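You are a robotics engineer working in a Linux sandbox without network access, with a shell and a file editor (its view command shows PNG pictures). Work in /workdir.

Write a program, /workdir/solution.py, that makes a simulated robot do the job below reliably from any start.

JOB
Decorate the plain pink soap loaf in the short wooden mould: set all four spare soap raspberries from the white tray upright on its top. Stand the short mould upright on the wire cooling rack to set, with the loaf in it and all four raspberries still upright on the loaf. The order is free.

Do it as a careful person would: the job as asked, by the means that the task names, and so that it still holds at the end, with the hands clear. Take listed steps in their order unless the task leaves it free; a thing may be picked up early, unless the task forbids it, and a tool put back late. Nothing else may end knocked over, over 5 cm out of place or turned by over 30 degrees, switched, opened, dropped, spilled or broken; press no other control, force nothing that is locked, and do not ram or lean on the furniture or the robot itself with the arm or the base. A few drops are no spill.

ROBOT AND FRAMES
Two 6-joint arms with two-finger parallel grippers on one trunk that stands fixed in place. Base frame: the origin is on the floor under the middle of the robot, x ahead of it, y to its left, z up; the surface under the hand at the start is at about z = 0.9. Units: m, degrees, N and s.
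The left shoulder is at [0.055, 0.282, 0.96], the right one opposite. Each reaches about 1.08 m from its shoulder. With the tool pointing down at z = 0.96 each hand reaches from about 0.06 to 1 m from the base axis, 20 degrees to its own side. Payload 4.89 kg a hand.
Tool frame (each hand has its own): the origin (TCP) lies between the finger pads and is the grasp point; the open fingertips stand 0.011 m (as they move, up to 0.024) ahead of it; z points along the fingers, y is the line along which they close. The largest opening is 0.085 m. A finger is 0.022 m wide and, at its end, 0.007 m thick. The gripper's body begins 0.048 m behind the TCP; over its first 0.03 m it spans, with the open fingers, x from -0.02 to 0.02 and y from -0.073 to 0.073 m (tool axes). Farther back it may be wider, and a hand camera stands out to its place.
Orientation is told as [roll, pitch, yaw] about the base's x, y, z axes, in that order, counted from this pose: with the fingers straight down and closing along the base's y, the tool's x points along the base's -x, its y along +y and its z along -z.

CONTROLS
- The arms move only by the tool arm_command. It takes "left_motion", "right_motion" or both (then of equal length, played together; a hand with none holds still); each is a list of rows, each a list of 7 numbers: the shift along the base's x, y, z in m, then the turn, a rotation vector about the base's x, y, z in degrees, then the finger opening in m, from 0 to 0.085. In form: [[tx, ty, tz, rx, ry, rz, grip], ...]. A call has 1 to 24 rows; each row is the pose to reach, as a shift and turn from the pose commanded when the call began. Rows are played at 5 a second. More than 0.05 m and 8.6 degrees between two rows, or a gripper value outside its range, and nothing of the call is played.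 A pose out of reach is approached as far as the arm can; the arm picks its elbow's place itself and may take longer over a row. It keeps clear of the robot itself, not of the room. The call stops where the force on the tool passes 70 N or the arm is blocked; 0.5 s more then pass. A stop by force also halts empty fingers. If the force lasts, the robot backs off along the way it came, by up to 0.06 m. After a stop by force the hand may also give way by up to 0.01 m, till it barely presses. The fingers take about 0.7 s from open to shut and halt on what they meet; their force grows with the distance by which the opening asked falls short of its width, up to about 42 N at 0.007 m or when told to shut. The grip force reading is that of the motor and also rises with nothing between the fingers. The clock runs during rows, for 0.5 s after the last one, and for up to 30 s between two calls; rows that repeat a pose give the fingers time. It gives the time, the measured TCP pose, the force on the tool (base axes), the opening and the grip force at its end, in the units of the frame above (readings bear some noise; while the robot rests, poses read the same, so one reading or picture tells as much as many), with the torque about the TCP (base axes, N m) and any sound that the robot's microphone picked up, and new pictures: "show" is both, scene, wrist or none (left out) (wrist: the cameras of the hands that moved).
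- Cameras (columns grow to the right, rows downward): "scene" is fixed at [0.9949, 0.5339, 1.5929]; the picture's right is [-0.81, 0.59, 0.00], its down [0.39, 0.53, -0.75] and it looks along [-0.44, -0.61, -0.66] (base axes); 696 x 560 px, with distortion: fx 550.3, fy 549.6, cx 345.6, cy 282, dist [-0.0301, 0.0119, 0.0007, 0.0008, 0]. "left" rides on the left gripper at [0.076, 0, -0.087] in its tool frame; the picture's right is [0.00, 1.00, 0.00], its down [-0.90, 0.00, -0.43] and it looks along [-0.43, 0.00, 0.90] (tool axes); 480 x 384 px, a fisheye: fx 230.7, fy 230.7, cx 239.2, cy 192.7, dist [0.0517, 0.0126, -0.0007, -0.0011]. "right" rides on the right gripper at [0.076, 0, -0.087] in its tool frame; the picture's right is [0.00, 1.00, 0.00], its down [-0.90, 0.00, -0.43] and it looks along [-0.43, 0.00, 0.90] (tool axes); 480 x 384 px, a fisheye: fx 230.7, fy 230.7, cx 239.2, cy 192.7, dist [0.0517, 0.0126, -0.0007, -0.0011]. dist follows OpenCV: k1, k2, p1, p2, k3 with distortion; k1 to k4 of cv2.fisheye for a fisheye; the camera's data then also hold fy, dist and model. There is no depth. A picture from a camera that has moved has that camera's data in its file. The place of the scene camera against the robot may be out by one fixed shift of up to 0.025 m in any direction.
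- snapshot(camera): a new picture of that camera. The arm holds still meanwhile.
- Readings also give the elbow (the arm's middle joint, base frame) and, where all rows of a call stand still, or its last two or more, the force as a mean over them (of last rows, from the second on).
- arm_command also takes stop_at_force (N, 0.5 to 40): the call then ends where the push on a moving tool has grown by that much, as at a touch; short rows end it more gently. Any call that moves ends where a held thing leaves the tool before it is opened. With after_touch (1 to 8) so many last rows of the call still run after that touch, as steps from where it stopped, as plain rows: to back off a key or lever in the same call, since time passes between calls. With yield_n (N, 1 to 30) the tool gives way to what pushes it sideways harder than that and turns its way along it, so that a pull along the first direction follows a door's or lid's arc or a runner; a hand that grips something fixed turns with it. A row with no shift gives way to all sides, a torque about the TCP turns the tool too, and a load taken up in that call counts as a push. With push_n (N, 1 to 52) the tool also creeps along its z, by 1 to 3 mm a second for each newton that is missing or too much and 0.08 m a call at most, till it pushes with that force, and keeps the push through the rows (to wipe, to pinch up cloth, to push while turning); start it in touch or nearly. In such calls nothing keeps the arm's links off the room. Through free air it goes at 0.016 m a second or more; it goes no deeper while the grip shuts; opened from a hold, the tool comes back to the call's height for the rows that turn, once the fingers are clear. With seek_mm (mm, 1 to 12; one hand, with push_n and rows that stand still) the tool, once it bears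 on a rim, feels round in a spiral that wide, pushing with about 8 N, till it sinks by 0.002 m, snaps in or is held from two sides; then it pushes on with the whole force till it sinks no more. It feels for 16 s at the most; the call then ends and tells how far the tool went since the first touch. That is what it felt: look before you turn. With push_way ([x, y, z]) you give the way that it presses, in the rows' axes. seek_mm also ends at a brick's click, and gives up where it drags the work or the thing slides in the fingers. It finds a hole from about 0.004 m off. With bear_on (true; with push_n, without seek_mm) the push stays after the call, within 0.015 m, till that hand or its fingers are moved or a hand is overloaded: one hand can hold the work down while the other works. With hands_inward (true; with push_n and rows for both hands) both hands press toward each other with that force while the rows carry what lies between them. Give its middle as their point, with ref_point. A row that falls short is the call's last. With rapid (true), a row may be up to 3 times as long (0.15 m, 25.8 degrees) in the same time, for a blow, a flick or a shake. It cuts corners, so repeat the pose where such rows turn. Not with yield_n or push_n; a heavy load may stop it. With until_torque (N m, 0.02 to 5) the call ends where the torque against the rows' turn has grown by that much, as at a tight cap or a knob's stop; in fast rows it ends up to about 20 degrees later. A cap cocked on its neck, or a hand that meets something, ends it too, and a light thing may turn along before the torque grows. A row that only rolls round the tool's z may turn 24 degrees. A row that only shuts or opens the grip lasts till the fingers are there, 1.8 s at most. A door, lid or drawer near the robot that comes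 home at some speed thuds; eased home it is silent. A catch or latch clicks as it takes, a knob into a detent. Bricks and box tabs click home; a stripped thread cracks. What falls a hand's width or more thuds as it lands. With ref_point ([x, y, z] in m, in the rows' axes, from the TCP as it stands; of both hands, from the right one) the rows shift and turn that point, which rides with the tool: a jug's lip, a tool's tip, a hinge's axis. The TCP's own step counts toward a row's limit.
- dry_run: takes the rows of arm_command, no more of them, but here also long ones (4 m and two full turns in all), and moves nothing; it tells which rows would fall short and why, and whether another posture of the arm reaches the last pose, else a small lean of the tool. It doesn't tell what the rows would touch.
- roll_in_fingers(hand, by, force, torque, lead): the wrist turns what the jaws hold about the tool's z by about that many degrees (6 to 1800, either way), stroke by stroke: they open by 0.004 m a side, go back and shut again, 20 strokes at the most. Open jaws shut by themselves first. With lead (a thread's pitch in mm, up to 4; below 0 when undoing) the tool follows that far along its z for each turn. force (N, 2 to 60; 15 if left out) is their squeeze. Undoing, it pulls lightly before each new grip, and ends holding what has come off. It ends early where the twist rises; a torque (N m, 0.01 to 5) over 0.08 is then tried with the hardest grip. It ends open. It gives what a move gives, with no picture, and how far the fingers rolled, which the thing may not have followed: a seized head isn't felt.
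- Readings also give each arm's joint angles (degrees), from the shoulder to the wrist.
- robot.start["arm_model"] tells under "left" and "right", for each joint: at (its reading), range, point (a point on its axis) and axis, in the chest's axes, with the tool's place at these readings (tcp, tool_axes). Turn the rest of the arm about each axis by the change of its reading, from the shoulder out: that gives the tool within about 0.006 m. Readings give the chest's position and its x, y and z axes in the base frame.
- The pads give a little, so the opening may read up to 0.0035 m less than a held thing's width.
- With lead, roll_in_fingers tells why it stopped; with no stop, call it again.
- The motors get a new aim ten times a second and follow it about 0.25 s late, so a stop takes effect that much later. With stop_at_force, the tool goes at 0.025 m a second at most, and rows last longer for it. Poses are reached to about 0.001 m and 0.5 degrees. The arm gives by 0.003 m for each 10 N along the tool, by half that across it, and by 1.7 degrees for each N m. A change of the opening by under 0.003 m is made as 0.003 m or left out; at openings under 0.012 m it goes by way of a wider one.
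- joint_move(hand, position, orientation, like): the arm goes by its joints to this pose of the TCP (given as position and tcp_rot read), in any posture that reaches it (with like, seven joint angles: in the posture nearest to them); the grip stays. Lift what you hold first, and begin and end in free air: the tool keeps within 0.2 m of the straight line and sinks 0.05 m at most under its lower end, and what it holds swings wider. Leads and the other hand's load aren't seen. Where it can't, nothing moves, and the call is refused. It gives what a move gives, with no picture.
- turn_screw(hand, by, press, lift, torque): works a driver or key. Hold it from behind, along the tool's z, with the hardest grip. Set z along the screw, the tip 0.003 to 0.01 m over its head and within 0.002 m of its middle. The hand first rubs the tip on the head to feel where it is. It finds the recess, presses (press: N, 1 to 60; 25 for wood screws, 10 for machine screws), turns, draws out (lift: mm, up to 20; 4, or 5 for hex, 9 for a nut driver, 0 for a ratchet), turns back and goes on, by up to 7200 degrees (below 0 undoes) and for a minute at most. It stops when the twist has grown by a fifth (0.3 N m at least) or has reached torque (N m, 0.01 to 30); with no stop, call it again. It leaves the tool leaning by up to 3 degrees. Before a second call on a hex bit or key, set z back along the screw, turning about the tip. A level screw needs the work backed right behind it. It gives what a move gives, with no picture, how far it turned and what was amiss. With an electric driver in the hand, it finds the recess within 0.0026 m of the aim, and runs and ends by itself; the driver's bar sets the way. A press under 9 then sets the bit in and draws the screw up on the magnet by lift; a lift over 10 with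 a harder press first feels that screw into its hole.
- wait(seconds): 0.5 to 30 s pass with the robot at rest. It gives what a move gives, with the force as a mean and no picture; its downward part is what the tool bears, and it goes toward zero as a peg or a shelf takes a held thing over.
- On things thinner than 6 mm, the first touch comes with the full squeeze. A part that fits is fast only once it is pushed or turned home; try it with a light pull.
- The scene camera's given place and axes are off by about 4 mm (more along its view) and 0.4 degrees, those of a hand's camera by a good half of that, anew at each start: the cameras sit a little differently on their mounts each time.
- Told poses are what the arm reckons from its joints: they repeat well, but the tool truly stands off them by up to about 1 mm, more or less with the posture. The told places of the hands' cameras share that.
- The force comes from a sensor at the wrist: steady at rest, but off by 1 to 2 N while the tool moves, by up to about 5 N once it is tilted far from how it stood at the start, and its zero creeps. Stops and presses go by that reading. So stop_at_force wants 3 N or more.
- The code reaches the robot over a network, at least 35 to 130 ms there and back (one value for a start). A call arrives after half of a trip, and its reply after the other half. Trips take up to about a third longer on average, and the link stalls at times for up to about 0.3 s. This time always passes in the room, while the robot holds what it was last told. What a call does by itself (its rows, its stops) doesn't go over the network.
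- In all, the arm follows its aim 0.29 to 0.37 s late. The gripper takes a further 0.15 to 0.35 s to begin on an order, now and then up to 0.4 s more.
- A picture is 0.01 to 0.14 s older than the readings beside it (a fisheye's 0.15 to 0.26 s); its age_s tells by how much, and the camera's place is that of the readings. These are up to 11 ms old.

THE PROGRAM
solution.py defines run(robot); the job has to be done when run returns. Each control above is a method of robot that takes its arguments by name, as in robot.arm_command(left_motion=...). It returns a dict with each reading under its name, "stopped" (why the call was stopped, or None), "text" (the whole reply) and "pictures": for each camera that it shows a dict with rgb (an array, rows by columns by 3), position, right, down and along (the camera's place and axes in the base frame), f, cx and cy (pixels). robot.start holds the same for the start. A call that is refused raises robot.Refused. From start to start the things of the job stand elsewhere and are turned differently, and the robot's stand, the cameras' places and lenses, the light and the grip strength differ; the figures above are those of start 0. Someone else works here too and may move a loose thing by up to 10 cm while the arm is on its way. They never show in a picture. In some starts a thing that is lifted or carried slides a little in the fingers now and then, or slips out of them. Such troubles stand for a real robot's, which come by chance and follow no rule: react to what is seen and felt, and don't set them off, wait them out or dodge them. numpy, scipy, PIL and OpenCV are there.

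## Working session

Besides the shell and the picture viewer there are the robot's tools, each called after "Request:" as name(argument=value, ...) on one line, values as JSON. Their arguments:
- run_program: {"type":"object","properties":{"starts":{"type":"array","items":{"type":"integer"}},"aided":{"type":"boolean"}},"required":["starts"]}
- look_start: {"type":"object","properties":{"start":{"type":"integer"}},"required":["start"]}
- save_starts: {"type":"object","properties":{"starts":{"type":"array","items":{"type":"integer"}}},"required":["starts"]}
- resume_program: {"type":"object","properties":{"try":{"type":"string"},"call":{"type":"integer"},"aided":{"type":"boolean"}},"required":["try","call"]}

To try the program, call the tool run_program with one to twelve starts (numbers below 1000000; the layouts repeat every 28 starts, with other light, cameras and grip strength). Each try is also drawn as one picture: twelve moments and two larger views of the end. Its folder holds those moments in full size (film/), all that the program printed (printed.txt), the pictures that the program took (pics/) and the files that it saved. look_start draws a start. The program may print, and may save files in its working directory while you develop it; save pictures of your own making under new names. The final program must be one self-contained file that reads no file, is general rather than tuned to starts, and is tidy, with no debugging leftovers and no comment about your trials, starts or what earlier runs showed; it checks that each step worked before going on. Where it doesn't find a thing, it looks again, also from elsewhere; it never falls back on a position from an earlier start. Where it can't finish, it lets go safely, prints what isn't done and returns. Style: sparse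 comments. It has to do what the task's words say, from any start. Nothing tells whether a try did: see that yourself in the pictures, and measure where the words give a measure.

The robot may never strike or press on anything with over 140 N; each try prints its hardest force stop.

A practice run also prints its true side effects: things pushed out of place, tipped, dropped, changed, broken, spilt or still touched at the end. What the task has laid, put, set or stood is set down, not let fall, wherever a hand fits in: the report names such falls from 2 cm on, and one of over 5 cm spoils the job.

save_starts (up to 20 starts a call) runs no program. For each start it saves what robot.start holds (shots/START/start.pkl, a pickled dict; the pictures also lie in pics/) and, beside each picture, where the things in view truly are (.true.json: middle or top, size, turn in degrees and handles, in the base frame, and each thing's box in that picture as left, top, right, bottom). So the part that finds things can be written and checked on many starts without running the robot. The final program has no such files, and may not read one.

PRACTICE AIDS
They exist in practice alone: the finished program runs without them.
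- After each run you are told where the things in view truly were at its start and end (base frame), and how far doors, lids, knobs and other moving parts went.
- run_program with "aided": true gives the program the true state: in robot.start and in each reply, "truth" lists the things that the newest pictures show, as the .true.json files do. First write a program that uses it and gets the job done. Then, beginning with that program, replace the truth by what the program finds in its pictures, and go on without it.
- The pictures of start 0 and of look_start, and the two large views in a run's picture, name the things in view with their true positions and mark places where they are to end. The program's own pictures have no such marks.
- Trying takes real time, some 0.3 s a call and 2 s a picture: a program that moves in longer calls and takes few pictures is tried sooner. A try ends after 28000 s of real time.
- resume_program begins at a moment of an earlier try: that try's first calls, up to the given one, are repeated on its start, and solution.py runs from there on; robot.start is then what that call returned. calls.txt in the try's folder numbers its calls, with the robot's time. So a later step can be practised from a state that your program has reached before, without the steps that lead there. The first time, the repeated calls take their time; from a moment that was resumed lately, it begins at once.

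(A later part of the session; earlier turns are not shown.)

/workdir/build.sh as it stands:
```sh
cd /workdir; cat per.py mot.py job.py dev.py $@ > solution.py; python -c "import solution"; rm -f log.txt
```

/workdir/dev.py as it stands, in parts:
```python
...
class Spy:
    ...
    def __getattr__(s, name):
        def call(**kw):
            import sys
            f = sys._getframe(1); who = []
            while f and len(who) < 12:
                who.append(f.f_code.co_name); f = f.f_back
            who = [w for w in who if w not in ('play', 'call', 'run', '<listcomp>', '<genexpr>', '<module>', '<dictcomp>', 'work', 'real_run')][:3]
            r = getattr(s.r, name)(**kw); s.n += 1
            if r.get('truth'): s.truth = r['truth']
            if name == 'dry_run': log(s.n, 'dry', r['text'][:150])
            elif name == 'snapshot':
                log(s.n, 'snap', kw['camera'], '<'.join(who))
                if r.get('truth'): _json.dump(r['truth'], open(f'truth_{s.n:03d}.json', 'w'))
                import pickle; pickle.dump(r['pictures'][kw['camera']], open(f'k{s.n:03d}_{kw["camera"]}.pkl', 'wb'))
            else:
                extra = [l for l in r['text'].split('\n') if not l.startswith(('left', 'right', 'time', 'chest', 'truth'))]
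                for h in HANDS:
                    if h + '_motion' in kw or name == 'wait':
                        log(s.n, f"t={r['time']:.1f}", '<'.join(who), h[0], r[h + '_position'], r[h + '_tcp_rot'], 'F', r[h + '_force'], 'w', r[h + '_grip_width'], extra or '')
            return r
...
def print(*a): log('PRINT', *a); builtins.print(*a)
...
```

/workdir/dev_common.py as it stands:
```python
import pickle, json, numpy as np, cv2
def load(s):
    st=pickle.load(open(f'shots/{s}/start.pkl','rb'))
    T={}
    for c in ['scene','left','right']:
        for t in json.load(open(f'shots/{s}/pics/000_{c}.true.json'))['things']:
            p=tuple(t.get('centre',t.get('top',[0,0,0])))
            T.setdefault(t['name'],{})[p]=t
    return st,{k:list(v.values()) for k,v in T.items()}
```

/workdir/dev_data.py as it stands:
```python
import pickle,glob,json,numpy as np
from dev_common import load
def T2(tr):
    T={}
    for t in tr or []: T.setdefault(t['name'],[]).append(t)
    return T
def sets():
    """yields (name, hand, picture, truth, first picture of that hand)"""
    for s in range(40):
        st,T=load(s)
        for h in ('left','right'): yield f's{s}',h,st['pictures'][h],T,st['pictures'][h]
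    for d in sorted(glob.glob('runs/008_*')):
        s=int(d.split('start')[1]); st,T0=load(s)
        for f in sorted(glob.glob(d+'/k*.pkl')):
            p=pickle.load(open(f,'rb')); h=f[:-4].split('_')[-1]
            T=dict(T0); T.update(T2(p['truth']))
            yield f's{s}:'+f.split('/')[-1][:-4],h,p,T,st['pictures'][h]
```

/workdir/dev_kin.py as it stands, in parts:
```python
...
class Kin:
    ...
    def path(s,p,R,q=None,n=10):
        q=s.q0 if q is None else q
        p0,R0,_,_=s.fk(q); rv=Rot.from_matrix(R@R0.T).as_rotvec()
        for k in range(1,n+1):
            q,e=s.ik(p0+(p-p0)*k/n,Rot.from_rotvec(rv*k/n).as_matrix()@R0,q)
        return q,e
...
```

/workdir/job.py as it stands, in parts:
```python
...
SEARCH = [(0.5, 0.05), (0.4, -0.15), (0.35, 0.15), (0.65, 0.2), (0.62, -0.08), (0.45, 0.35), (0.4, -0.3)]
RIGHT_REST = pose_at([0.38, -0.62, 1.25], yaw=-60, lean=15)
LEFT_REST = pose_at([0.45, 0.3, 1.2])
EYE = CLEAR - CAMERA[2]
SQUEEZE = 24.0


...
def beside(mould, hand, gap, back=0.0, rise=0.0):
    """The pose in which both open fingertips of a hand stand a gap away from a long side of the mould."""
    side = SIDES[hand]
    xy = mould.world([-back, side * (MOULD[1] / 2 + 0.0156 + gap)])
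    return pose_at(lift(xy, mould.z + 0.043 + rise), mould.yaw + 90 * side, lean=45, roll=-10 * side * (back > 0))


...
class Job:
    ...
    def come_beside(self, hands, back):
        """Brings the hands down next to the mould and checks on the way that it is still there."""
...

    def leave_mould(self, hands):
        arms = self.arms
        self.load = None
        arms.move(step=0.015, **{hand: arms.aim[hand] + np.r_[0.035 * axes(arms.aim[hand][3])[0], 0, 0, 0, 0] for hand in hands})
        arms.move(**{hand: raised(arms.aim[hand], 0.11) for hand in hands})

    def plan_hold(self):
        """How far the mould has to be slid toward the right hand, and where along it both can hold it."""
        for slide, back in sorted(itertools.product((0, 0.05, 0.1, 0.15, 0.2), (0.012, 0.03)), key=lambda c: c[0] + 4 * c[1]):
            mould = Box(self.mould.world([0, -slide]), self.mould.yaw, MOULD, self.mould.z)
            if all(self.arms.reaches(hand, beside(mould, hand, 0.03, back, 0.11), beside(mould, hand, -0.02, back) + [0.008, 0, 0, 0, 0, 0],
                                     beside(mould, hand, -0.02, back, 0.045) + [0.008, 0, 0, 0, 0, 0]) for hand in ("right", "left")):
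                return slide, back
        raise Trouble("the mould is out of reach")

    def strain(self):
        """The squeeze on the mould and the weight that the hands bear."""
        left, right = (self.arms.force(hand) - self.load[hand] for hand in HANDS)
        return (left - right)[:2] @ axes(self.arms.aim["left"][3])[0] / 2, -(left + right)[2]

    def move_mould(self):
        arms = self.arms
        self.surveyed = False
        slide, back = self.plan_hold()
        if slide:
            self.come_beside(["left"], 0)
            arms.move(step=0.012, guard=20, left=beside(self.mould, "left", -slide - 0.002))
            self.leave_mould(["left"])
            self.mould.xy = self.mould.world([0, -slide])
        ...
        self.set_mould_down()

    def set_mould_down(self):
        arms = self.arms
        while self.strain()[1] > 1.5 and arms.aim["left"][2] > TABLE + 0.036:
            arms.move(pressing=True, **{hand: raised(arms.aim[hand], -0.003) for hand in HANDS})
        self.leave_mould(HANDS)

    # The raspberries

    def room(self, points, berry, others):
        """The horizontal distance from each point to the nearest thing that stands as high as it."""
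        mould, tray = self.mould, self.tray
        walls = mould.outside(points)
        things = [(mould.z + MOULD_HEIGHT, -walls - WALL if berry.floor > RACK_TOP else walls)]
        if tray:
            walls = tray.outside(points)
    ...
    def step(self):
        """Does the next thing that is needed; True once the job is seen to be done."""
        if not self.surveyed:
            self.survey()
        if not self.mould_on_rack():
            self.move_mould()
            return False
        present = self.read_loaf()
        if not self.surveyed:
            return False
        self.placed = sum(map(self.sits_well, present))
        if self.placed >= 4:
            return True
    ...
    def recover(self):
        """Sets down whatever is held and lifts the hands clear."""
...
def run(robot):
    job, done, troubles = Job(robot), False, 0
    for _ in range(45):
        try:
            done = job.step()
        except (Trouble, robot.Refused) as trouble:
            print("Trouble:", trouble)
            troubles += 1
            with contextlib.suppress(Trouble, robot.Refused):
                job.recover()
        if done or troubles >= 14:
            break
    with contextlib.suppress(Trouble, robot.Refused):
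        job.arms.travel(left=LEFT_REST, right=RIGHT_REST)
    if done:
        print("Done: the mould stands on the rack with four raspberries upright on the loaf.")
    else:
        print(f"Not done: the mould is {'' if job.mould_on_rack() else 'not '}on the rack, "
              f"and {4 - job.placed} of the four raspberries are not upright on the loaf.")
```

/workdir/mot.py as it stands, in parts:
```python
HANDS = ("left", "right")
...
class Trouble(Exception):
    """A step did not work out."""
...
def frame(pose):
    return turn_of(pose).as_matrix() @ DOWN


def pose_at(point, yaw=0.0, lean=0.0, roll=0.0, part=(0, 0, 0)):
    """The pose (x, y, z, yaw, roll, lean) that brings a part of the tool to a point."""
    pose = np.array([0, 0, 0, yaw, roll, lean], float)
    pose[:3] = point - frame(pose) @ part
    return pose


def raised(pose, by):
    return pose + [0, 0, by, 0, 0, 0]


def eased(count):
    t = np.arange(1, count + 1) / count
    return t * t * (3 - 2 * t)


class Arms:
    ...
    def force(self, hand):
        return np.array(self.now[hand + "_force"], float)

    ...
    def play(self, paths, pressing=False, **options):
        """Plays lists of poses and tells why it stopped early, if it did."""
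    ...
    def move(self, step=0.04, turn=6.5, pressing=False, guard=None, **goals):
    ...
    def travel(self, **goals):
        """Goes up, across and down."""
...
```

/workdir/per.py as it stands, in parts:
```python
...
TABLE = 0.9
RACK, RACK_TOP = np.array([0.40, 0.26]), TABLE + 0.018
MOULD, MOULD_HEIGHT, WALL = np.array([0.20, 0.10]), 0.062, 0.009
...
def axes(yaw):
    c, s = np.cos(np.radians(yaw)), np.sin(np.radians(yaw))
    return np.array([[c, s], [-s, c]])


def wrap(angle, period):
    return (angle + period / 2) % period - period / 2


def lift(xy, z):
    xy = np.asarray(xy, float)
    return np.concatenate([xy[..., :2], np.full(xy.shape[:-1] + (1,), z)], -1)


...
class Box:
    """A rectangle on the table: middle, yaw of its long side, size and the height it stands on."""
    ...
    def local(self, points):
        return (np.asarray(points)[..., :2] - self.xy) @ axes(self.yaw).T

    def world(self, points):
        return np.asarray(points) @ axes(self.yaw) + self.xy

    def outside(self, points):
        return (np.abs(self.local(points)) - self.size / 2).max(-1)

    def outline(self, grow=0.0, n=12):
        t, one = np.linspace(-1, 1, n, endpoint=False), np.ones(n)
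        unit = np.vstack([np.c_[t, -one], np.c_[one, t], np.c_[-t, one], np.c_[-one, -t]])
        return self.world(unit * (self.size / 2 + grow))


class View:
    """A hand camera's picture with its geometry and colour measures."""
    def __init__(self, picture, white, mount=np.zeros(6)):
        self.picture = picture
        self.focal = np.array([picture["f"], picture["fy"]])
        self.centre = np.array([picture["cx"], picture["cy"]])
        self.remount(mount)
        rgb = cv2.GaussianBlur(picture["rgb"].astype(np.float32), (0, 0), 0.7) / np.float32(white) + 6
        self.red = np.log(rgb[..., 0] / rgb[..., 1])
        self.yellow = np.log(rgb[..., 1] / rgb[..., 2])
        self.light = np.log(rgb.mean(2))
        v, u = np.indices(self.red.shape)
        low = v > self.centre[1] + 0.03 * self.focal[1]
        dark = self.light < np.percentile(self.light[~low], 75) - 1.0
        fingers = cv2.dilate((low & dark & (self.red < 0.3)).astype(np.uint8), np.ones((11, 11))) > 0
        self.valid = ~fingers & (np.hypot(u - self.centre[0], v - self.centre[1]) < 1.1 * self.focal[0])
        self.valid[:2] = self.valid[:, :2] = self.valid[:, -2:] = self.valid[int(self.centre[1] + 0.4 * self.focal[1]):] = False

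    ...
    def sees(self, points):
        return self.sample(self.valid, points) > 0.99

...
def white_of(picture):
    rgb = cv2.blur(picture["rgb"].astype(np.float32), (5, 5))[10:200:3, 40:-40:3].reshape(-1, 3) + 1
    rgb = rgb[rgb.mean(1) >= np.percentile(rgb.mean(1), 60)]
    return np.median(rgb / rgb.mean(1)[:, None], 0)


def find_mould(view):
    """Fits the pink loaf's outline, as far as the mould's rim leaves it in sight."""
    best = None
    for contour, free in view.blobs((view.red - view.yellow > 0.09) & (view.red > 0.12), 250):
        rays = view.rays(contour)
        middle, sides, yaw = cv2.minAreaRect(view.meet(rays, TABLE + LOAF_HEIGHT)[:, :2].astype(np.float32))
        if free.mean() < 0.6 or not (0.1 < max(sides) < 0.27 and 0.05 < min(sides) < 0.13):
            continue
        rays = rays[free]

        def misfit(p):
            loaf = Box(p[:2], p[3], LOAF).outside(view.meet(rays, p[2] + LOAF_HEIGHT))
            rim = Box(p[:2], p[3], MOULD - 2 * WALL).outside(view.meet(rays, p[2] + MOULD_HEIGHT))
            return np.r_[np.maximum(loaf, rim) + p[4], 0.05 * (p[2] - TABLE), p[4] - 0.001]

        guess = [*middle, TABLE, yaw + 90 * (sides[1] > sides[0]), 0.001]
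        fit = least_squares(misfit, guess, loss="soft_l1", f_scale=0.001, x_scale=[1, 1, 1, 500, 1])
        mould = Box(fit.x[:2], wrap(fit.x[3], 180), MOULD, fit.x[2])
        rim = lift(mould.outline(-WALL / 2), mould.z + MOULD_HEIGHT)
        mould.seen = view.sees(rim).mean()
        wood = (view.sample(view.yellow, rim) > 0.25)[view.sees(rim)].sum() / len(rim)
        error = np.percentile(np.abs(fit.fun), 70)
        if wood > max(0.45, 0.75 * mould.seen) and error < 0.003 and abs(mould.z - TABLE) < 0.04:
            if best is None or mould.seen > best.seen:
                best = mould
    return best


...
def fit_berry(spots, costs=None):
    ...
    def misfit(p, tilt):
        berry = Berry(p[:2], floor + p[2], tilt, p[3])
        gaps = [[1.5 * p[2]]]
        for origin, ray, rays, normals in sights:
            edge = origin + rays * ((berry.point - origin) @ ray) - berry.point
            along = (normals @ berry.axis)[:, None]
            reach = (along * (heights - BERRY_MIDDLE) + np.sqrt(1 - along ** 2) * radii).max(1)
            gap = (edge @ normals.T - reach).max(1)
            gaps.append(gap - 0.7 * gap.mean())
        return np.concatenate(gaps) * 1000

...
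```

```bash
cd /workdir && cat dev_kin.py | head -60; python - <<'E'
from dev_common import load
st,T=load(0)
print(T.keys())
print(st['arm_model']['right'])
E
```

```text
import numpy as np
from scipy.spatial.transform import Rotation as Rot
from dev_common import *
class Kin:
    def __init__(s,m,chest=(0,0,0.96)):
        idx=[0,1,3,4,5,6]
        s.q0=np.radians(np.array(m['at'])[idx]); s.rng=np.radians(np.array(m['range'])[idx])
        s.p=np.array(m['point'])[idx]+chest; s.a=np.array(m['axis'])[idx]; s.a/=np.linalg.norm(s.a,axis=1)[:,None]
        s.tcp=np.array(m['tcp'])+chest; s.R=np.array(m['tool_axes']).T
    def fk(s,q):
        R=np.eye(3); t=np.zeros(3); P=[];A=[]
        for i in range(6):
            P.append(R@s.p[i]+t); A.append(R@s.a[i])
            r=Rot.from_rotvec(s.a[i]*(q[i]-s.q0[i])).as_matrix()
            t=t+R@(s.p[i]-r@s.p[i]); R=R@r
        return R@s.tcp+t,R@s.R,np.array(P),np.array(A)
    def ik(s,p,R,q):
        q=q.copy()
        for it in range(60):
            x,Q,P,A=s.fk(q)
            e=np.r_[p-x,0.3*Rot.from_matrix(R@Q.T).as_rotvec()]
            if np.linalg.norm(e)<1e-4: break
            J=np.vstack([np.cross(A,x-P).T,0.3*A.T])
            dq=J.T@np.linalg.solve(J@J.T+1e-4*np.eye(6),e)
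            q=np.clip(q+dq*min(1,0.3/np.abs(dq).max()),s.rng[:,0],s.rng[:,1])
        return q,np.linalg.norm(e)
    def path(s,p,R,q=None,n=10):
        q=s.q0 if q is None else q
        p0,R0,_,_=s.fk(q); rv=Rot.from_matrix(R@R0.T).as_rotvec()
        for k in range(1,n+1):
            q,e=s.ik(p0+(p-p0)*k/n,Rot.from_rotvec(rv*k/n).as_matrix()@R0,q)
        return q,e
def tool(az,pitch,flip=False):
    az,pitch=np.radians([az,pitch])
    z=np.array([np.cos(az)*np.cos(pitch),np.sin(az)*np.cos(pitch),-np.sin(pitch)])
    y=np.array([-np.sin(az),np.cos(az),0])*(-1 if flip else 1)
    return np.c_[np.cross(y,z),y,z]
if __name__=='__main__':
    st,T=load(0)
    K={h:Kin(st['arm_model'][h]) for h in ('left','right')}
    for c in [(0.9,0.236),(0.9,0.18),(0.9,0.13),(0.894,0.08),(0.85,0.236),(0.8,0.13),(0.6,0),(0.45,-0.05),(0.35,-0.076),(0.353,-0.288)]:
      for yaw in (4,-20):
        for pitch in (30,45,60):
            out=[]
            for h,sg in (('left',-1),('right',1)):
                az=yaw+90*sg; n=np.array([np.cos(np.radians(az)),np.sin(np.radians(az)),0])
                R=tool(az,pitch,True)
                p=np.r_[c,0.94]-n*0.05-R[:,2]*0.011
                q1,e=K[h].path(K[h].tcp,tool(az-90*sg*0+180 if False else az,90,False)) if False else (K[h].q0,0)
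                best=[]
                for flip in (False,True):
                    R=tool(az,pitch,flip); q,e=K[h].path(p,R); best.append((e,flip,np.degrees(q).round().astype(int).tolist()))
                out.append([(round(b[0]*1000),b[2]) for b in best][1])
            print(c,yaw,pitch,out)
dict_keys(['spare soap raspberry', 'top of the plain soap loaf', 'short soap mould', 'drying rack', 'cooling rack', 'embed tray', 'soap raspberry', 'lifting ribbon', 'leaf nozzle'])
{'at': [21.33, -0.75, 0.0, 80.68, 79.94, 89.98, 21.38], 'range': [[-170.0, 170.0], [-95.0, 112.0], [0.0, 0.0], [2.0, 164.0], [-66.0, 273.0], [-170.0, 170.0], [-175.0, 175.0]], 'point': [[0.06, -0.42, 0.0], [0.0098, -0.2914, 0.0], [0.0098, -0.2914, 0.0], [0.0523, -0.4155, 0.425], [0.4118, -0.2751, 0.4935], [0.3656, -0.1568, 0.4935], [0.4588, -0.1204, 0.3935]], 'axis': [[0.0, 0.0, 1.0], [-0.3637, 0.9315, 0.0], [0.0, 0.0, 0.0], [-0.3637, 0.9315, 0.0], [0.3637, -0.9315, 0.0], [-0.9315, -0.3637, -0.0002], [0.0, 0.0004, -1.0]], 'slides': [False, False, False, False, False, False, False], 'tcp': [0.4588, -0.1204, 0.2515], 'tool_axes': [[-1.0, 0.0009, 0.0], [0.0009, 1.0, 0.0004], [0.0, 0.0004, -1.0]]}
```

```bash
cd /workdir && python - <<'E'
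import re
s=open('per.py').read()
s=s.replace("""        fingers = cv2.dilate((low & dark & (self.red < 0.3)).astype(np.uint8), np.ones((11, 11))) > 0
""","""        fingers = cv2.erode((low & dark & (self.red < 0.3)).astype(np.uint8), np.ones((5, 5)))
        fingers = cv2.dilate(fingers, np.ones((15, 15))) > 0
""")
s=s.replace("""        fit = least_squares(misfit, guess, loss="soft_l1", f_scale=0.001, x_scale=[1, 1, 1, 500, 1])
""","""        bounds = [-np.inf, -np.inf, TABLE - 0.012, -np.inf, -0.001], [np.inf, np.inf, RACK_TOP + 0.015, np.inf, 0.003]
        fit = least_squares(misfit, guess, bounds=bounds, loss="soft_l1", f_scale=0.001, x_scale=[1, 1, 1, 500, 1])
""")
s=s.replace(" and error < 0.003 and abs(mould.z - TABLE) < 0.04:"," and error < 0.003:")
s=s.replace("np.sqrt(1 - along ** 2)","np.sqrt(np.abs(1 - along ** 2))")
open('per.py','w').write(s)
E
cat > t12.py <<'E'
import pickle, glob, json, numpy as np
from per import *
from dev_data import sets, T2
from dev_common import load
def more():
    for d in sorted(glob.glob('runs/010_*')):
        s=int(d.split('start')[1]); st,T0=load(s); T=dict(T0)
        for f in sorted(glob.glob(d+'/k*.pkl')):
            p=pickle.load(open(f,'rb')); h=f[:-4].split('_')[-1]; n=f.split('/')[-1][1:4]
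            T=dict(T); T.update(T2(json.load(open(f'{d}/truth_{n}.json'))))
            yield f's{s}:{n}',h,p,T,st['pictures'][h]
import itertools
n=0;errs=[]
for name,h,p,T,first in itertools.chain(sets(),more()):
    v=View(p,white_of(first)); m=find_mould(v)
    t=T['short soap mould'][0]; c=np.array(t['centre'])
    box=Box(c[:2],t['yaw'],MOULD,c[2]-0.031)
    vis=v.sees(lift(box.outline(),c[2]+0.031)).mean()
    if m:
        e=np.linalg.norm(m.xy-c[:2]); errs.append(e)
        if e>0.005 or abs(wrap(m.yaw-t['yaw'],180))>2: print(name,h,'err',round(e,4),round(wrap(m.yaw-t['yaw'],180),1),'z',round(m.z,3),'seen',round(m.seen,2),'dist',round(np.linalg.norm(v.origin-c),2))
    elif vis>0.6: print(name,h,'MISS vis',round(vis,2),'dist',round(np.linalg.norm(v.origin-c),2))
print(len(errs),np.median(errs))
E
python t12.py 2>&1 | tail -60
cat > t13.py <<'E'
import numpy as np
exec(open('per.py').read()+open('mot.py').read()+open('job.py').read())
from dev_kin import Kin
from dev_common import load
st,T=load(0); K={h:Kin(st['arm_model'][h]) for h in HANDS}
def housing(q1):
    a=np.radians(q1); ax=np.array([-np.sin(a),np.cos(a)]); fw=np.array([np.cos(a),np.sin(a)])
    return np.array([[0.06,-0.42]+ax*l+fw*w for l in np.linspace(0.07,0.21,8) for w in (-0.05,0.05)])
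for s in range(28):
    st,T=load(s); r=(T.get('cooling rack') or T['drying rack'])[0]; m=T['short soap mould'][0]
    sz=np.array(r['size'][:2]); yaw=r['yaw']+(90 if sz[1]>sz[0] else 0)
    rack=Box(r['centre'],yaw,RACK); out=[]
    for pref in (None,(0.5,0.05)):
        y=m['yaw']+wrap(rack.yaw-m['yaw'],90)
        size=np.abs(MOULD@axes(y-rack.yaw)); slack=np.clip((RACK-size)/2-0.04,0,0.09)
        box=Box(rack.xy if pref is None else rack.world(np.clip(rack.local(pref),-slack,slack)),y,MOULD,RACK_TOP)
        pose=beside(box,'right',0.02,0.012)
        q,e=K['right'].path(pose[:3],frame(pose)); q1=np.degrees(q[0])
        out.append(f"{box.xy.round(3)} yaw {y:5.1f} q1 {q1:5.1f} clear {rack.outside(housing(q1)).min():.3f}")
    print(s,rack.xy,round(wrap(rack.yaw,180)),*out,sep=' | ')
E
python t13.py
```

```text
s15:k002_tray_right right err 0.0122 -0.1 z 0.888 seen 0.48 dist 0.73
s21:k001_survey_left left err 0.0055 0.1 z 0.892 seen 1.0 dist 0.38
s0:005 left err 0.0065 0.6 z 0.894 seen 0.79 dist 0.53
s0:159 left err 0.0057 -0.2 z 0.927 seen 0.56 dist 0.19
s21:002 left err 0.0074 0.2 z 0.89 seen 1.0 dist 0.43
s21:031 right err 0.0063 -0.1 z 0.924 seen 1.0 dist 0.39
s21:095 left err 0.0053 -0.1 z 0.925 seen 0.54 dist 0.17
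55 0.002671741521117827
0 | [ 0.353 -0.288] | 83 | [ 0.353 -0.288] yaw  -7.0 q1 -60.6 clear -0.054 | [ 0.364 -0.199] yaw  -7.0 q1 -42.1 clear -0.017
1 | [ 0.439 -0.075] | -2 | [ 0.439 -0.075] yaw  -2.0 q1  -7.9 clear 0.096 | [ 0.497 -0.037] yaw  -2.0 q1  -0.9 clear 0.119
2 | [ 0.4   -0.052] | -90 | [ 0.4   -0.052] yaw   0.0 q1  -4.4 clear 0.144 | [0.4   0.038] yaw   0.0 q1  12.1 clear 0.176
3 | [ 0.421 -0.101] | -88 | [ 0.421 -0.101] yaw   2.0 q1 -13.1 clear 0.139 | [ 0.418 -0.011] yaw   2.0 q1   2.9 clear 0.193
4 | [ 0.448 -0.052] | 1 | [ 0.448 -0.052] yaw   1.0 q1  -3.9 clear 0.127 | [ 0.501 -0.011] yaw   1.0 q1   2.5 clear 0.147
5 | [ 0.451 -0.159] | 0 | [ 0.451 -0.159] yaw   0.0 q1 -21.9 clear 0.066 | [ 0.5   -0.119] yaw   0.0 q1 -13.2 clear 0.094
6 | [ 0.407 -0.1  ] | -90 | [ 0.407 -0.1  ] yaw   0.0 q1 -13.7 clear 0.119 | [ 0.407 -0.01 ] yaw   0.0 q1   3.6 clear 0.171
7 | [ 0.375 -0.255] | -89 | [ 0.375 -0.255] yaw   1.0 q1 -45.6 clear 0.001 | [ 0.373 -0.165] yaw   1.0 q1 -29.5 clear 0.038
8 | [ 0.415 -0.092] | 88 | [ 0.415 -0.092] yaw  -2.0 q1 -11.9 clear 0.128 | [ 0.418 -0.002] yaw  -2.0 q1   5.2 clear 0.173
9 | [ 0.395 -0.101] | 85 | [ 0.395 -0.101] yaw  -5.0 q1 -14.8 clear 0.091 | [ 0.403 -0.011] yaw  -5.0 q1   4.5 clear 0.138
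10 | [ 0.438 -0.15 ] | -90 | [ 0.438 -0.15 ] yaw   0.0 q1 -21.2 clear 0.125 | [ 0.438 -0.06 ] yaw   0.0 q1  -5.3 clear 0.179
11 | [ 0.397 -0.181] | -73 | [ 0.397 -0.181] yaw  17.0 q1 -23.9 clear 0.087 | [ 0.371 -0.095] yaw  17.0 q1 -11.3 clear 0.118
12 | [ 0.384 -0.074] | 86 | [ 0.384 -0.074] yaw  -4.0 q1  -9.2 clear 0.100 | [0.39  0.016] yaw  -4.0 q1   9.8 clear 0.137
13 | [ 0.35  -0.076] | -88 | [ 0.35  -0.076] yaw   2.0 q1 -11.1 clear 0.075 | [0.347 0.014] yaw   2.0 q1   9.0 clear 0.131
14 | [ 0.398 -0.15 ] | -90 | [ 0.398 -0.15 ] yaw   0.0 q1 -24.3 clear 0.076 | [ 0.398 -0.06 ] yaw   0.0 q1  -6.1 clear 0.136
15 | [ 0.359 -0.231] | 88 | [ 0.359 -0.231] yaw  -2.0 q1 -46.3 clear -0.020 | [ 0.362 -0.141] yaw  -2.0 q1 -26.6 clear 0.029
16 | [ 0.357 -0.204] | 79 | [ 0.357 -0.204] yaw -11.0 q1 -47.6 clear -0.045 | [ 0.374 -0.116] yaw -11.0 q1 -20.2 clear 0.037
17 | [ 0.348 -0.15 ] | -90 | [ 0.348 -0.15 ] yaw   0.0 q1 -29.8 clear 0.010 | [ 0.348 -0.06 ] yaw   0.0 q1  -7.4 clear 0.081
18 | [ 0.464 -0.122] | -75 | [ 0.464 -0.122] yaw  15.0 q1 -12.9 clear 0.195 | [ 0.441 -0.035] yaw  15.0 q1  -1.1 clear 0.231
19 | [ 0.45 -0.15] | -90 | [ 0.45 -0.15] yaw   0.0 q1 -20.4 clear 0.140 | [ 0.45 -0.06] yaw   0.0 q1  -5.1 clear 0.191
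20 | [ 0.45  -0.119] | -90 | [ 0.45  -0.119] yaw   0.0 q1 -15.2 clear 0.157 | [ 0.45  -0.029] yaw   0.0 q1   0.0 clear 0.210
21 | [ 0.362 -0.271] | -77 | [ 0.362 -0.271] yaw  13.0 q1 -42.5 clear -0.004 | [ 0.342 -0.183] yaw  13.0 q1 -30.9 clear 0.016
22 | [ 0.4   -0.144] | -90 | [ 0.4   -0.144] yaw   0.0 q1 -22.9 clear 0.082 | [ 0.4   -0.054] yaw   0.0 q1  -4.8 clear 0.142
23 | [ 0.45  -0.115] | -90 | [ 0.45  -0.115] yaw   0.0 q1 -14.5 clear 0.159 | [ 0.45  -0.025] yaw   0.0 q1   0.7 clear 0.211
24 | [ 0.42  -0.213] | 85 | [ 0.42  -0.213] yaw  -5.0 q1 -35.2 clear 0.062 | [ 0.428 -0.123] yaw  -5.0 q1 -17.5 clear 0.116
25 | [ 0.346 -0.15 ] | -90 | [ 0.346 -0.15 ] yaw   0.0 q1 -30.1 clear 0.007 | [ 0.346 -0.06 ] yaw   0.0 q1  -7.4 clear 0.079
26 | [ 0.45  -0.109] | -90 | [ 0.45  -0.109] yaw   0.0 q1 -13.5 clear 0.162 | [ 0.45  -0.019] yaw   0.0 q1   1.7 clear 0.212
27 | [ 0.382 -0.121] | 0 | [ 0.382 -0.121] yaw   0.0 q1 -19.6 clear 0.004 | [ 0.442 -0.081] yaw   0.0 q1  -8.9 clear 0.040
```

```bash
cd /workdir && python - <<'E'
s=open('job.py').read()
s=s.replace("RIGHT_REST = pose_at([0.38, -0.62, 1.25], yaw=-60, lean=15)","RIGHT_REST = pose_at([0.7, -0.42, 1.3])")
old=s[s.index("    def leave_mould(self, hands):"):s.index("    def plan_hold(self):")]
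s=s.replace(old,'''    def leave_mould(self, hands):
        """Draws the hands back from the mould and lifts them only once they are off it."""
        arms = self.arms
        apart = {hand: arms.pose(hand) + np.r_[0.025 * axes(arms.aim[hand][3])[0], 0, 0, 0, 0] for hand in hands}
        for moving in (hands, hands, hands[:1], hands[-1:]):
            with contextlib.suppress(Trouble):
                arms.move(step=0.012, **{hand: apart[hand] for hand in moving})
                break
        if self.load and self.strain()[0] > 6:
            raise Trouble("the hands still press on the mould")
        self.load = None
        arms.move(**{hand: raised(arms.aim[hand], 0.11) for hand in hands})

''')
old=s[s.index("    def move_mould(self):"):s.index("    # The raspberries")]
s=s.replace(old,'''    def landing(self):
        """The mould's place on the rack, chosen so that the right shoulder does not swing against the rack."""
        rack = self.rack
        yaw = max(wrap(rack.yaw, 90), 0)
        slack = np.maximum((RACK - MOULD @ np.abs(axes(yaw - rack.yaw))) / 2 - 0.04, 0)
        return Box(rack.world(np.clip(rack.local(np.maximum(rack.xy, [0.42, -0.08])), -slack, slack)), yaw, MOULD, RACK_TOP)

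    def move_mould(self):
        arms = self.arms
        self.surveyed = False
        slide, back = self.plan_hold()
        if slide:
            self.come_beside(["left"], 0)
            arms.move(step=0.012, guard=20, left=beside(self.mould, "left", -slide - 0.002))
            self.leave_mould(["left"])
            self.mould.xy = self.mould.world([0, -slide])
        self.come_beside(HANDS, back)
        start, goal, gap = self.mould, self.landing(), -0.004
        self.load = {hand: arms.force(hand) for hand in HANDS}
        while True:
            arms.move(step=0.008, pressing=True, **{hand: beside(start, hand, gap, back) for hand in HANDS})
            missing = SQUEEZE - self.strain()[0]
            if missing < 3:
                break
            gap -= min(missing / STIFFNESS, 0.005)
            if gap < -0.025:
                raise Trouble("the hands did not meet the mould")

        high = RACK_TOP + 0.027
        corner = [0.75 * goal.xy[0] + 0.25 * start.xy[0], start.xy[1]]
        stops = np.array([[*start.xy, start.yaw, start.z], [*start.xy, start.yaw, high], [*corner, start.yaw, high],
                          [*goal.xy, goal.yaw, high], [*goal.xy, goal.yaw, RACK_TOP + 0.007]])
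        for a, b in zip(stops, stops[1:]):
            count = int(max(np.linalg.norm((b - a)[[0, 1, 3]]) / 0.012, abs(b - a)[2] / 1.5)) + 4
            boxes = [Box(s[:2], s[2], MOULD, s[3]) for s in a + (b - a) * eased(count)[:, None]]
            stopped = arms.play({hand: [beside(box, hand, gap, back) for box in boxes + boxes[-1:]] for hand in HANDS}, True)
            squeeze, weight = self.strain()
            if stopped or squeeze < 8 or weight < 3:
                raise Trouble("the hold on the mould is not sound")
            gap += np.clip((squeeze - np.clip(squeeze, SQUEEZE, SQUEEZE + 8)) / STIFFNESS, -0.003, 0.003)
        self.set_mould_down()

    def set_mould_down(self):
        arms = self.arms
        while self.strain()[1] > 3 and arms.aim["left"][2] > TABLE + 0.036:
            arms.move(pressing=True, **{hand: raised(arms.aim[hand], -0.003) for hand in HANDS})
        self.leave_mould(HANDS)

''')
s=s.replace("SQUEEZE = 24.0\n","SQUEEZE, STIFFNESS = 24.0, 2500.0\n")
s=s.replace('''        """Does the next thing that is needed; True once the job is seen to be done."""
''','''        """Does the next thing that is needed; True once the job is seen to be done."""
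        if self.load:
            self.set_mould_down()
''')
s=s.replace('''    with contextlib.suppress(Trouble, robot.Refused):
        job.arms.travel(left=LEFT_REST, right=RIGHT_REST)
''','''    with contextlib.suppress(Trouble, robot.Refused):
        job.recover()
        job.arms.travel(left=LEFT_REST, right=RIGHT_REST)
''')
open('job.py','w').write(s)
s=open('dev.py').read()
s=s.replace("""extra = [l for l in r['text'].split('\\n') if not l.startswith(('left', 'right', 'time', 'chest', 'truth'))]""","""extra = [l[:160] for l in r['text'].split('\\n') if not l.startswith(('left_', 'right_', 'time', 'chest', 'truth'))]""")
s=s.replace("""'w', r[h + '_grip_width'], extra or '')""","""'w', r[h + '_grip_width'], 'q1', r[h + '_joint angles'][0], extra or '')""")
open('dev.py','w').write(s)
E
python - <<'E'
import pickle
st=pickle.load(open('/workdir/shots/0/start.pkl','rb')); print(st.keys())
E
sh build.sh
```

```text
dict_keys(['stopped', 'text', 'time', 'left_position', 'left_tcp_rot', 'left_force', 'left_torque', 'left_grip_width', 'left_grasp_force', 'left_joint angles', 'left_elbow', 'right_position', 'right_tcp_rot', 'right_force', 'right_torque', 'right_grip_width', 'right_grasp_force', 'right_joint angles', 'right_elbow', 'chest position', 'chest axes', 'pictures', 'arm_model'])
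```

Request:
run_program(starts=[0,2,3,16,27,19], aided=true)

```text
start 0: the program ran to its end; ended at 342 s after 198 calls; force stops 0; side effects: none; picture: runs/011_start0/film.png
truly, at the start (base frame, m): spare soap raspberry middle [0.617, 0.139, 0.91], turned 44.0 degrees; top of the plain soap loaf top [0.905, 0.18, 0.956], turned 4.0 degrees; spare soap raspberry middle [0.673, 0.178, 0.91], turned -120.0 degrees; spare soap raspberry middle [0.733, 0.17, 0.91], turned 156.0 degrees; spare soap raspberry middle [0.699, 0.091, 0.91], turned -77.0 degrees; short soap mould middle [0.905, 0.18, 0.931], turned 4.0 degrees; drying rack top [0.353, -0.288, 0.918], turned -97.0 degrees; cooling rack middle [0.353, -0.288, 0.909], turned -97.0 degrees; embed tray middle [0.685, 0.14, 0.905], turned -90.0 degrees; soap raspberry middle [0.718, -0.287, 0.984], turned -51.0 degrees; lifting ribbon middle [0.69, -0.226, 0.924], its own corners [[0.717, -0.271, 0.979], [0.75, -0.244, 0.979], [0.626, -0.171, 0.9], [0.608, -0.21, 0.9]], 74% lying open; soap raspberry middle [0.759, -0.249, 0.984], turned -51.0 degrees; soap raspberry middle [0.749, -0.297, 0.985], turned -51.0 degrees; soap raspberry middle [0.769, -0.276, 0.983], turned -51.0 degrees; leaf nozzle middle [0.669, -0.333, 0.91], turned 67.0 degrees; soap raspberry middle [0.756, -0.334, 0.984], turned -51.0 degrees
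truly, at the end (base frame, m): spare soap raspberry middle [0.617, 0.139, 0.91], turned 44.0 degrees; top of the plain soap loaf top [0.372, -0.336, 0.974], turned 2.0 degrees; spare soap raspberry middle [0.673, 0.178, 0.91], turned -120.0 degrees; spare soap raspberry middle [0.733, 0.17, 0.91], turned 156.0 degrees; spare soap raspberry middle [0.699, 0.091, 0.91], turned -77.0 degrees; short soap mould middle [0.371, -0.336, 0.949], turned 2.0 degrees; drying rack top [0.381, -0.299, 0.918], turned -89.0 degrees; soap raspberry middle [0.786, -0.369, 0.984], turned -51.0 degrees; soap raspberry middle [0.756, -0.334, 0.984], turned -51.0 degrees; soap raspberry middle [0.804, -0.389, 0.983], turned -51.0 degrees; soap raspberry middle [0.817, -0.417, 0.983], turned -51.0 degrees; soap raspberry middle [0.819, -0.383, 0.983], turned -51.0 degrees; soap raspberry middle [0.792, -0.334, 0.983], turned -51.0 degrees; soap raspberry middle [0.749, -0.297, 0.985], turned -51.0 degrees; soap raspberry middle [0.776, -0.315, 0.983], turned -51.0 degrees; soap raspberry middle [0.718, -0.287, 0.984], turned -51.0 degrees
truly, parts that move: alcohol spray trigger turns from 0 (shut) to 20 (open) degrees: -0 at the start, -0 to -0 on the way, -0 at the end; top left unit drawer slides from 0 (shut) to 475 (open) mm: 0 at the start, 0 to 0 on the way, 0 at the end; second left unit drawer slides from 0 (shut) to 475 (open) mm: 0 at the start, 0 to 0 on the way, 0 at the end
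Trouble: the hold on the mould is not sound
Trouble: a move stopped: stopped in row 22 (left hand): the arm was blocked (arm near the other arm); the commanded pose is now the measured one
Trouble: a move stopped: stopped in row 2 (left hand): the arm was blocked (arm near the other arm); the commanded pose is now the measured one
Trouble: a move stopped: stopped in row 2 (left hand): the arm was blocked (arm near the other arm); the commanded pose is now the measured one
Trouble: a move stopped: stopped in row 2 (left hand): the arm was blocked (arm near the other arm); the commanded pose is now the measured one
Trouble: the left hand fell short of its goal
Trouble: a move stopped: stopped in row 1 (left hand): the arm was blocked (arm near the other arm); the commanded pose is now the measured one
Trouble: a move stopped: stopped in row 1 (left hand): the arm was blocked (arm near the other arm); the commanded pose is now the measured one
Trouble: a move stopped: stopped in row 1 (left hand): the arm was blocked (arm near the other arm); the commanded pose is now the measured one
Trouble: a move stopped: stopped in row 1 (left hand): the arm was blocked (arm near the other arm); the commanded pose is now the measured one
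Trouble: a move stopped: stopped in row 1 (left hand): the arm was blocked (arm near the other arm); the commanded pose is now the measured one
Trouble: a move stopped: stopped in row 1 (left hand): the arm was blocked (arm near the other arm); the commanded pose is now the measured one
Trouble: a move stopped: stopped in row 1 (left hand): the arm was blocked (arm near the other arm); the commanded pose is now the measured one
Trouble: a move stopped: stopped in row 1 (left hand): the arm was blocked (arm near the other arm); the commanded pose is now the measured one
Not done: the mould is on the rack, and 4 of the four raspberries are not upright on the loaf.

start 2: the program ran to its end; ended at 570 s after 296 calls; force stops 0; side effects: none; picture: runs/011_start2/film.png
truly, at the start (base frame, m): spare soap raspberry middle [0.58, 0.218, 0.91], turned -90.0 degrees; top of the plain soap loaf top [0.85, 0.228, 0.956], turned 4.0 degrees; spare soap raspberry middle [0.636, 0.181, 0.91], turned -180.0 degrees; spare soap raspberry middle [0.692, 0.174, 0.91], turned -4.0 degrees; spare soap raspberry middle [0.614, 0.226, 0.91], turned 84.0 degrees; short soap mould middle [0.85, 0.228, 0.931], turned 4.0 degrees; drying rack top [0.4, -0.052, 0.918], turned -90.0 degrees; cooling rack middle [0.4, -0.052, 0.909], turned -90.0 degrees; embed tray middle [0.63, 0.188, 0.905], turned -90.0 degrees; lifting ribbon middle [0.69, -0.226, 0.924], its own corners [[0.717, -0.271, 0.979], [0.75, -0.244, 0.979], [0.626, -0.171, 0.9], [0.608, -0.21, 0.9]], 74% lying open; soap raspberry middle [0.718, -0.287, 0.984], turned -51.0 degrees; soap raspberry middle [0.759, -0.249, 0.984], turned -51.0 degrees; soap raspberry middle [0.749, -0.297,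 0.985], turned -51.0 degrees; soap raspberry middle [0.769, -0.276, 0.983], turned -51.0 degrees; leaf nozzle middle [0.669, -0.333, 0.91], turned 67.0 degrees; plain soap loaf middle [0.85, 0.228, 0.933], turned 4.0 degrees
truly, at the end (base frame, m): spare soap raspberry middle [0.459, -0.053, 0.983], turned -135.0 degrees; top of the plain soap loaf top [0.402, -0.054, 0.974], turned 0.0 degrees; spare soap raspberry middle [0.421, -0.053, 0.983], turned 157.0 degrees; spare soap raspberry middle [0.345, -0.054, 0.983], turned -4.0 degrees; spare soap raspberry middle [0.382, -0.053, 0.983], turned 67.0 degrees; short soap mould middle [0.402, -0.054, 0.949], turned 0.0 degrees; drying rack top [0.4, -0.052, 0.918], turned -90.0 degrees; soap raspberry middle [0.786, -0.369, 0.984], turned -51.0 degrees; soap raspberry middle [0.756, -0.334, 0.984], turned -51.0 degrees; soap raspberry middle [0.804, -0.389, 0.983], turned -51.0 degrees; soap raspberry middle [0.817, -0.417, 0.983], turned -51.0 degrees; soap raspberry middle [0.819, -0.383, 0.983], turned -51.0 degrees; soap raspberry middle [0.792, -0.334, 0.983], turned -51.0 degrees; soap raspberry middle [0.749, -0.297, 0.985], turned -51.0 degrees; soap raspberry middle [0.776, -0.315, 0.983], turned -51.0 degrees; soap raspberry middle [0.718, -0.287, 0.984], turned -51.0 degrees
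truly, parts that move: alcohol spray trigger turns from 0 (shut) to 20 (open) degrees: -0 at the start, -0 to -0 on the way, -0 at the end; top left unit drawer slides from 0 (shut) to 475 (open) mm: 0 at the start, 0 to 0 on the way, 0 at the end
Trouble: a move stopped: stopped in row 5 (left hand): the held thing left the tool; the commanded pose is now the measured one
Trouble: a move stopped: stopped in row 13 (left hand): the held thing left the tool; the commanded pose is now the measured one
Trouble: a move stopped: stopped in row 7 (left hand): the held thing left the tool; the commanded pose is now the measured one
Done: the mould stands on the rack with four raspberries upright on the loaf.

start 3: the program ran to its end; ended at 329 s after 159 calls; force stops 0; side effects: none; picture: runs/011_start3/film.png
truly, at the start (base frame, m): spare soap raspberry middle [0.731, 0.132, 0.91], turned -123.0 degrees; top of the plain soap loaf top [0.891, 0.13, 0.956], turned 4.0 degrees; spare soap raspberry middle [0.606, 0.087, 0.91], turned 180.0 degrees; spare soap raspberry middle [0.686, 0.071, 0.91], turned -41.0 degrees; spare soap raspberry middle [0.724, 0.091, 0.91], turned 21.0 degrees; short soap mould middle [0.891, 0.13, 0.931], turned 4.0 degrees; drying rack top [0.421, -0.101, 0.918], turned 92.0 degrees; cooling rack middle [0.421, -0.101, 0.909], turned 92.0 degrees; lifting ribbon middle [0.69, -0.276, 0.924], its own corners [[0.717, -0.32, 0.979], [0.75, -0.293, 0.979], [0.626, -0.221, 0.9], [0.608, -0.259, 0.9]], 74% lying open; soap raspberry middle [0.718, -0.337, 0.984], turned -51.0 degrees; soap raspberry middle [0.759, -0.299, 0.984], turned -51.0 degrees; soap raspberry middle [0.749, -0.347, 0.985], turned -51.0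 degrees; soap raspberry middle [0.769, -0.326, 0.983], turned -51.0 degrees; soap raspberry middle [0.756, -0.383, 0.984], turned -51.0 degrees; soap raspberry middle [0.776, -0.365, 0.983], turned -51.0 degrees; soap raspberry middle [0.797, -0.341, 0.986], turned -51.0 degrees
truly, at the end (base frame, m): spare soap raspberry middle [0.438, -0.08, 0.983], turned -154.0 degrees; top of the plain soap loaf top [0.419, -0.081, 0.974], turned 2.0 degrees; spare soap raspberry middle [0.477, -0.079, 0.983], turned -178.0 degrees; spare soap raspberry middle [0.363, -0.084, 0.983], turned -66.0 degrees; spare soap raspberry middle [0.4, -0.081, 0.983], turned -8.0 degrees; short soap mould middle [0.419, -0.081, 0.949], turned 2.0 degrees; drying rack top [0.421, -0.101, 0.918], turned 92.0 degrees; soap raspberry middle [0.756, -0.383, 0.984], turned -51.0 degrees; soap raspberry middle [0.718, -0.337, 0.984], turned -51.0 degrees; soap raspberry middle [0.749, -0.347, 0.985], turned -51.0 degrees; soap raspberry middle [0.786, -0.419, 0.984], turned -51.0 degrees; soap raspberry middle [0.776, -0.365, 0.983], turned -51.0 degrees; soap raspberry middle [0.792, -0.383, 0.983], turned -51.0 degrees; soap raspberry middle [0.804, -0.439, 0.983], turned -51.0 degrees; soap raspberry middle [0.769, -0.326, 0.983], turned -51.0 degrees; soap raspberry middle [0.82, -0.394, 0.985], turned -51.0 degrees
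truly, parts that move: alcohol spray trigger turns from 0 (shut) to 20 (open) degrees: -0 at the start, -0 to -0 on the way, -0 at the end; top left unit drawer slides from 0 (shut) to 475 (open) mm: 0 at the start, 0 to 0 on the way, 0 at the end
Done: the mould stands on the rack with four raspberries upright on the loaf.

start 16: the program ran to its end; ended at 327 s after 171 calls; force stops 0; side effects: none; picture: runs/011_start16/film.png
truly, at the start (base frame, m): spare soap raspberry middle [0.581, 0.065, 0.91], turned 104.0 degrees; top of the plain soap loaf top [0.85, 0.143, 0.956], turned 4.0 degrees; spare soap raspberry middle [0.695, 0.089, 0.91], turned -2.0 degrees; spare soap raspberry middle [0.646, 0.132, 0.91], turned 61.0 degrees; spare soap raspberry middle [0.627, 0.065, 0.91], turned -135.0 degrees; short soap mould middle [0.85, 0.143, 0.931], turned 4.0 degrees; drying rack top [0.357, -0.204, 0.918], turned -101.0 degrees; cooling rack middle [0.357, -0.204, 0.909], turned -101.0 degrees; lifting ribbon middle [0.69, -0.326, 0.924], its own corners [[0.717, -0.371, 0.979], [0.75, -0.344, 0.979], [0.626, -0.271, 0.9], [0.608, -0.31, 0.9]], 74% lying open; soap raspberry middle [0.718, -0.387, 0.984], turned -51.0 degrees; soap raspberry middle [0.759, -0.349, 0.984], turned -51.0 degrees; soap raspberry middle [0.749, -0.397, 0.985], turned -51.0 degrees; soap raspberry middle [0.769, -0.376, 0.983], turned -51.0 degrees; soap raspberry middle [0.756, -0.434, 0.984], turned -51.0 degrees; soap raspberry middle [0.797, -0.392, 0.986], turned -51.0 degrees; soap raspberry middle [0.776, -0.415, 0.983], turned -51.0 degrees
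truly, at the end (base frame, m): spare soap raspberry middle [0.396, -0.115, 0.983], turned 24.0 degrees; top of the plain soap loaf top [0.376, -0.115, 0.974], turned 0.0 degrees; spare soap raspberry middle [0.432, -0.115, 0.983], turned -1.0 degrees; spare soap raspberry middle [0.321, -0.116, 0.983], turned 22.0 degrees; spare soap raspberry middle [0.358, -0.114, 0.983], turned 159.0 degrees; short soap mould middle [0.376, -0.115, 0.949], turned 0.0 degrees; drying rack top [0.357, -0.204, 0.918], turned -101.0 degrees; soap raspberry middle [0.718, -0.387, 0.984], turned -51.0 degrees; soap raspberry middle [0.749, -0.397, 0.985], turned -51.0 degrees; soap raspberry middle [0.756, -0.434, 0.984], turned -51.0 degrees; soap raspberry middle [0.776, -0.415, 0.983], turned -51.0 degrees; soap raspberry middle [0.769, -0.376, 0.983], turned -51.0 degrees; soap raspberry middle [0.759, -0.349, 0.984], turned -51.0 degrees; soap raspberry middle [0.792, -0.434, 0.983], turned -51.0 degrees; soap raspberry middle [0.797, -0.392, 0.986], turned -51.0 degrees; soap raspberry middle [0.786, -0.469, 0.984], turned -51.0 degrees
truly, parts that move: alcohol spray trigger turns from 0 (shut) to 20 (open) degrees: -0 at the start, -0 to -0 on the way, -0 at the end; top left unit drawer slides from 0 (shut) to 475 (open) mm: 0 at the start, 0 to 0 on the way, 0 at the end
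Done: the mould stands on the rack with four raspberries upright on the loaf.

start 27: the program ran to its end; ended at 898 s after 488 calls; force stops 0; side effects: embed tray was pushed out of place; picture: runs/011_start27/film.png
truly, at the start (base frame, m): spare soap raspberry middle [0.626, 0.106, 0.91], turned 76.0 degrees; top of the plain soap loaf top [0.85, 0.19, 0.956], turned 4.0 degrees; spare soap raspberry middle [0.664, 0.151, 0.91], turned -9.0 degrees; spare soap raspberry middle [0.685, 0.114, 0.91], turned 25.0 degrees; spare soap raspberry middle [0.671, 0.199, 0.91], turned 130.0 degrees; short soap mould middle [0.85, 0.19, 0.931], turned 4.0 degrees; drying rack top [0.382, -0.121, 0.918], turned 0.0 degrees; cooling rack middle [0.382, -0.121, 0.909], turned 0.0 degrees; embed tray middle [0.63, 0.15, 0.905], turned -90.0 degrees
truly, at the end (base frame, m): spare soap raspberry middle [0.362, -0.082, 0.983], turned 157.0 degrees; top of the plain soap loaf top [0.422, -0.082, 0.974], turned 0.0 degrees; spare soap raspberry middle [0.441, -0.083, 0.983], turned 156.0 degrees; spare soap raspberry middle [0.478, -0.084, 0.983], turned 23.0 degrees; spare soap raspberry middle [0.4, -0.083, 0.983], turned -141.0 degrees; short soap mould middle [0.421, -0.082, 0.949], turned 0.0 degrees; drying rack top [0.382, -0.121, 0.918], turned 0.0 degrees; embed tray middle [0.382, 0.239, 0.905], turned -1.0 degrees; soap raspberry middle [0.756, -0.384, 0.984], turned -51.0 degrees; soap raspberry middle [0.718, -0.337, 0.984], turned -51.0 degrees; soap raspberry middle [0.786, -0.419, 0.984], turned -51.0 degrees; soap raspberry middle [0.749, -0.347, 0.985], turned -51.0 degrees; soap raspberry middle [0.776, -0.365, 0.983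], turned -51.0 degrees; soap raspberry middle [0.792, -0.384, 0.983], turned -51.0 degrees; soap raspberry middle [0.804, -0.439, 0.983], turned -51.0 degrees; soap raspberry middle [0.769, -0.326, 0.983], turned -51.0 degrees
truly, parts that move: alcohol spray trigger turns from 0 (shut) to 20 (open) degrees: -0 at the start, -0 to -0 on the way, -0 at the end; top left unit drawer slides from 0 (shut) to 475 (open) mm: 0 at the start, 0 to 0 on the way, 0 at the end
Trouble: a move stopped: stopped in row 11 (left hand): the held thing left the tool; the commanded pose is now the measured one
Trouble: the fingers met something beside the raspberry
Trouble: the fingers met something beside the raspberry
Trouble: the fingers met something beside the raspberry
Trouble: the fingers met something beside the raspberry
Trouble: the fingers met something beside the raspberry
Trouble: the fingers met something beside the raspberry
Trouble: the fingers met something beside the raspberry
Trouble: the fingers met something beside the raspberry
Trouble: the fingers missed the raspberry
Done: the mould stands on the rack with four raspberries upright on the loaf.

start 19: the program ran to its end; ended at 329 s after 167 calls; force stops 0; side effects: none; picture: runs/011_start19/film.png
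truly, at the start (base frame, m): spare soap raspberry middle [0.62, 0.138, 0.91], turned 3.0 degrees; top of the plain soap loaf top [0.9, 0.13, 0.956], turned 4.0 degrees; spare soap raspberry middle [0.69, 0.126, 0.91], turned -19.0 degrees; spare soap raspberry middle [0.699, 0.083, 0.91], turned -148.0 degrees; spare soap raspberry middle [0.749, 0.117, 0.91], turned -137.0 degrees; short soap mould middle [0.9, 0.13, 0.931], turned 4.0 degrees; drying rack top [0.45, -0.15, 0.918], turned -90.0 degrees; cooling rack middle [0.45, -0.15, 0.909], turned -90.0 degrees; lifting ribbon middle [0.69, -0.276, 0.924], its own corners [[0.717, -0.32, 0.979], [0.75, -0.293, 0.979], [0.626, -0.221, 0.9], [0.608, -0.259, 0.9]], 74% lying open; soap raspberry middle [0.718, -0.337, 0.984], turned -51.0 degrees; soap raspberry middle [0.759, -0.299, 0.984], turned -51.0 degrees; soap raspberry middle [0.749, -0.347, 0.985], turned -51.0 degrees; soap raspberry middle [0.769, -0.326, 0.983], turned -51.0 degrees; embed tray middle [0.68, 0.09, 0.905], turned -90.0 degrees; leaf nozzle middle [0.669, -0.383, 0.91], turned 67.0 degrees
truly, at the end (base frame, m): spare soap raspberry middle [0.469, -0.08, 0.983], turned -22.0 degrees; top of the plain soap loaf top [0.448, -0.08, 0.974], turned 0.0 degrees; spare soap raspberry middle [0.506, -0.08, 0.983], turned -111.0 degrees; spare soap raspberry middle [0.389, -0.081, 0.983], turned -123.0 degrees; spare soap raspberry middle [0.427, -0.081, 0.983], turned -157.0 degrees; short soap mould middle [0.448, -0.08, 0.949], turned 0.0 degrees; drying rack top [0.45, -0.15, 0.918], turned -90.0 degrees; soap raspberry middle [0.756, -0.383, 0.984], turned -51.0 degrees; soap raspberry middle [0.718, -0.337, 0.984], turned -51.0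 degrees; soap raspberry middle [0.749, -0.347, 0.985], turned -51.0 degrees; soap raspberry middle [0.786, -0.419, 0.984], turned -51.0 degrees; soap raspberry middle [0.776, -0.365, 0.983], turned -51.0 degrees; soap raspberry middle [0.792, -0.383, 0.983], turned -51.0 degrees; soap raspberry middle [0.804, -0.439, 0.983], turned -51.0 degrees; soap raspberry middle [0.769, -0.326, 0.983], turned -51.0 degrees; soap raspberry middle [0.82, -0.394, 0.985], turned -51.0 degrees
truly, parts that move: alcohol spray trigger turns from 0 (shut) to 20 (open) degrees: -0 at the start, -0 to -0 on the way, -0 at the end
Trouble: the raspberry has moved
Done: the mould stands on the rack with four raspberries upright on the loaf.
```

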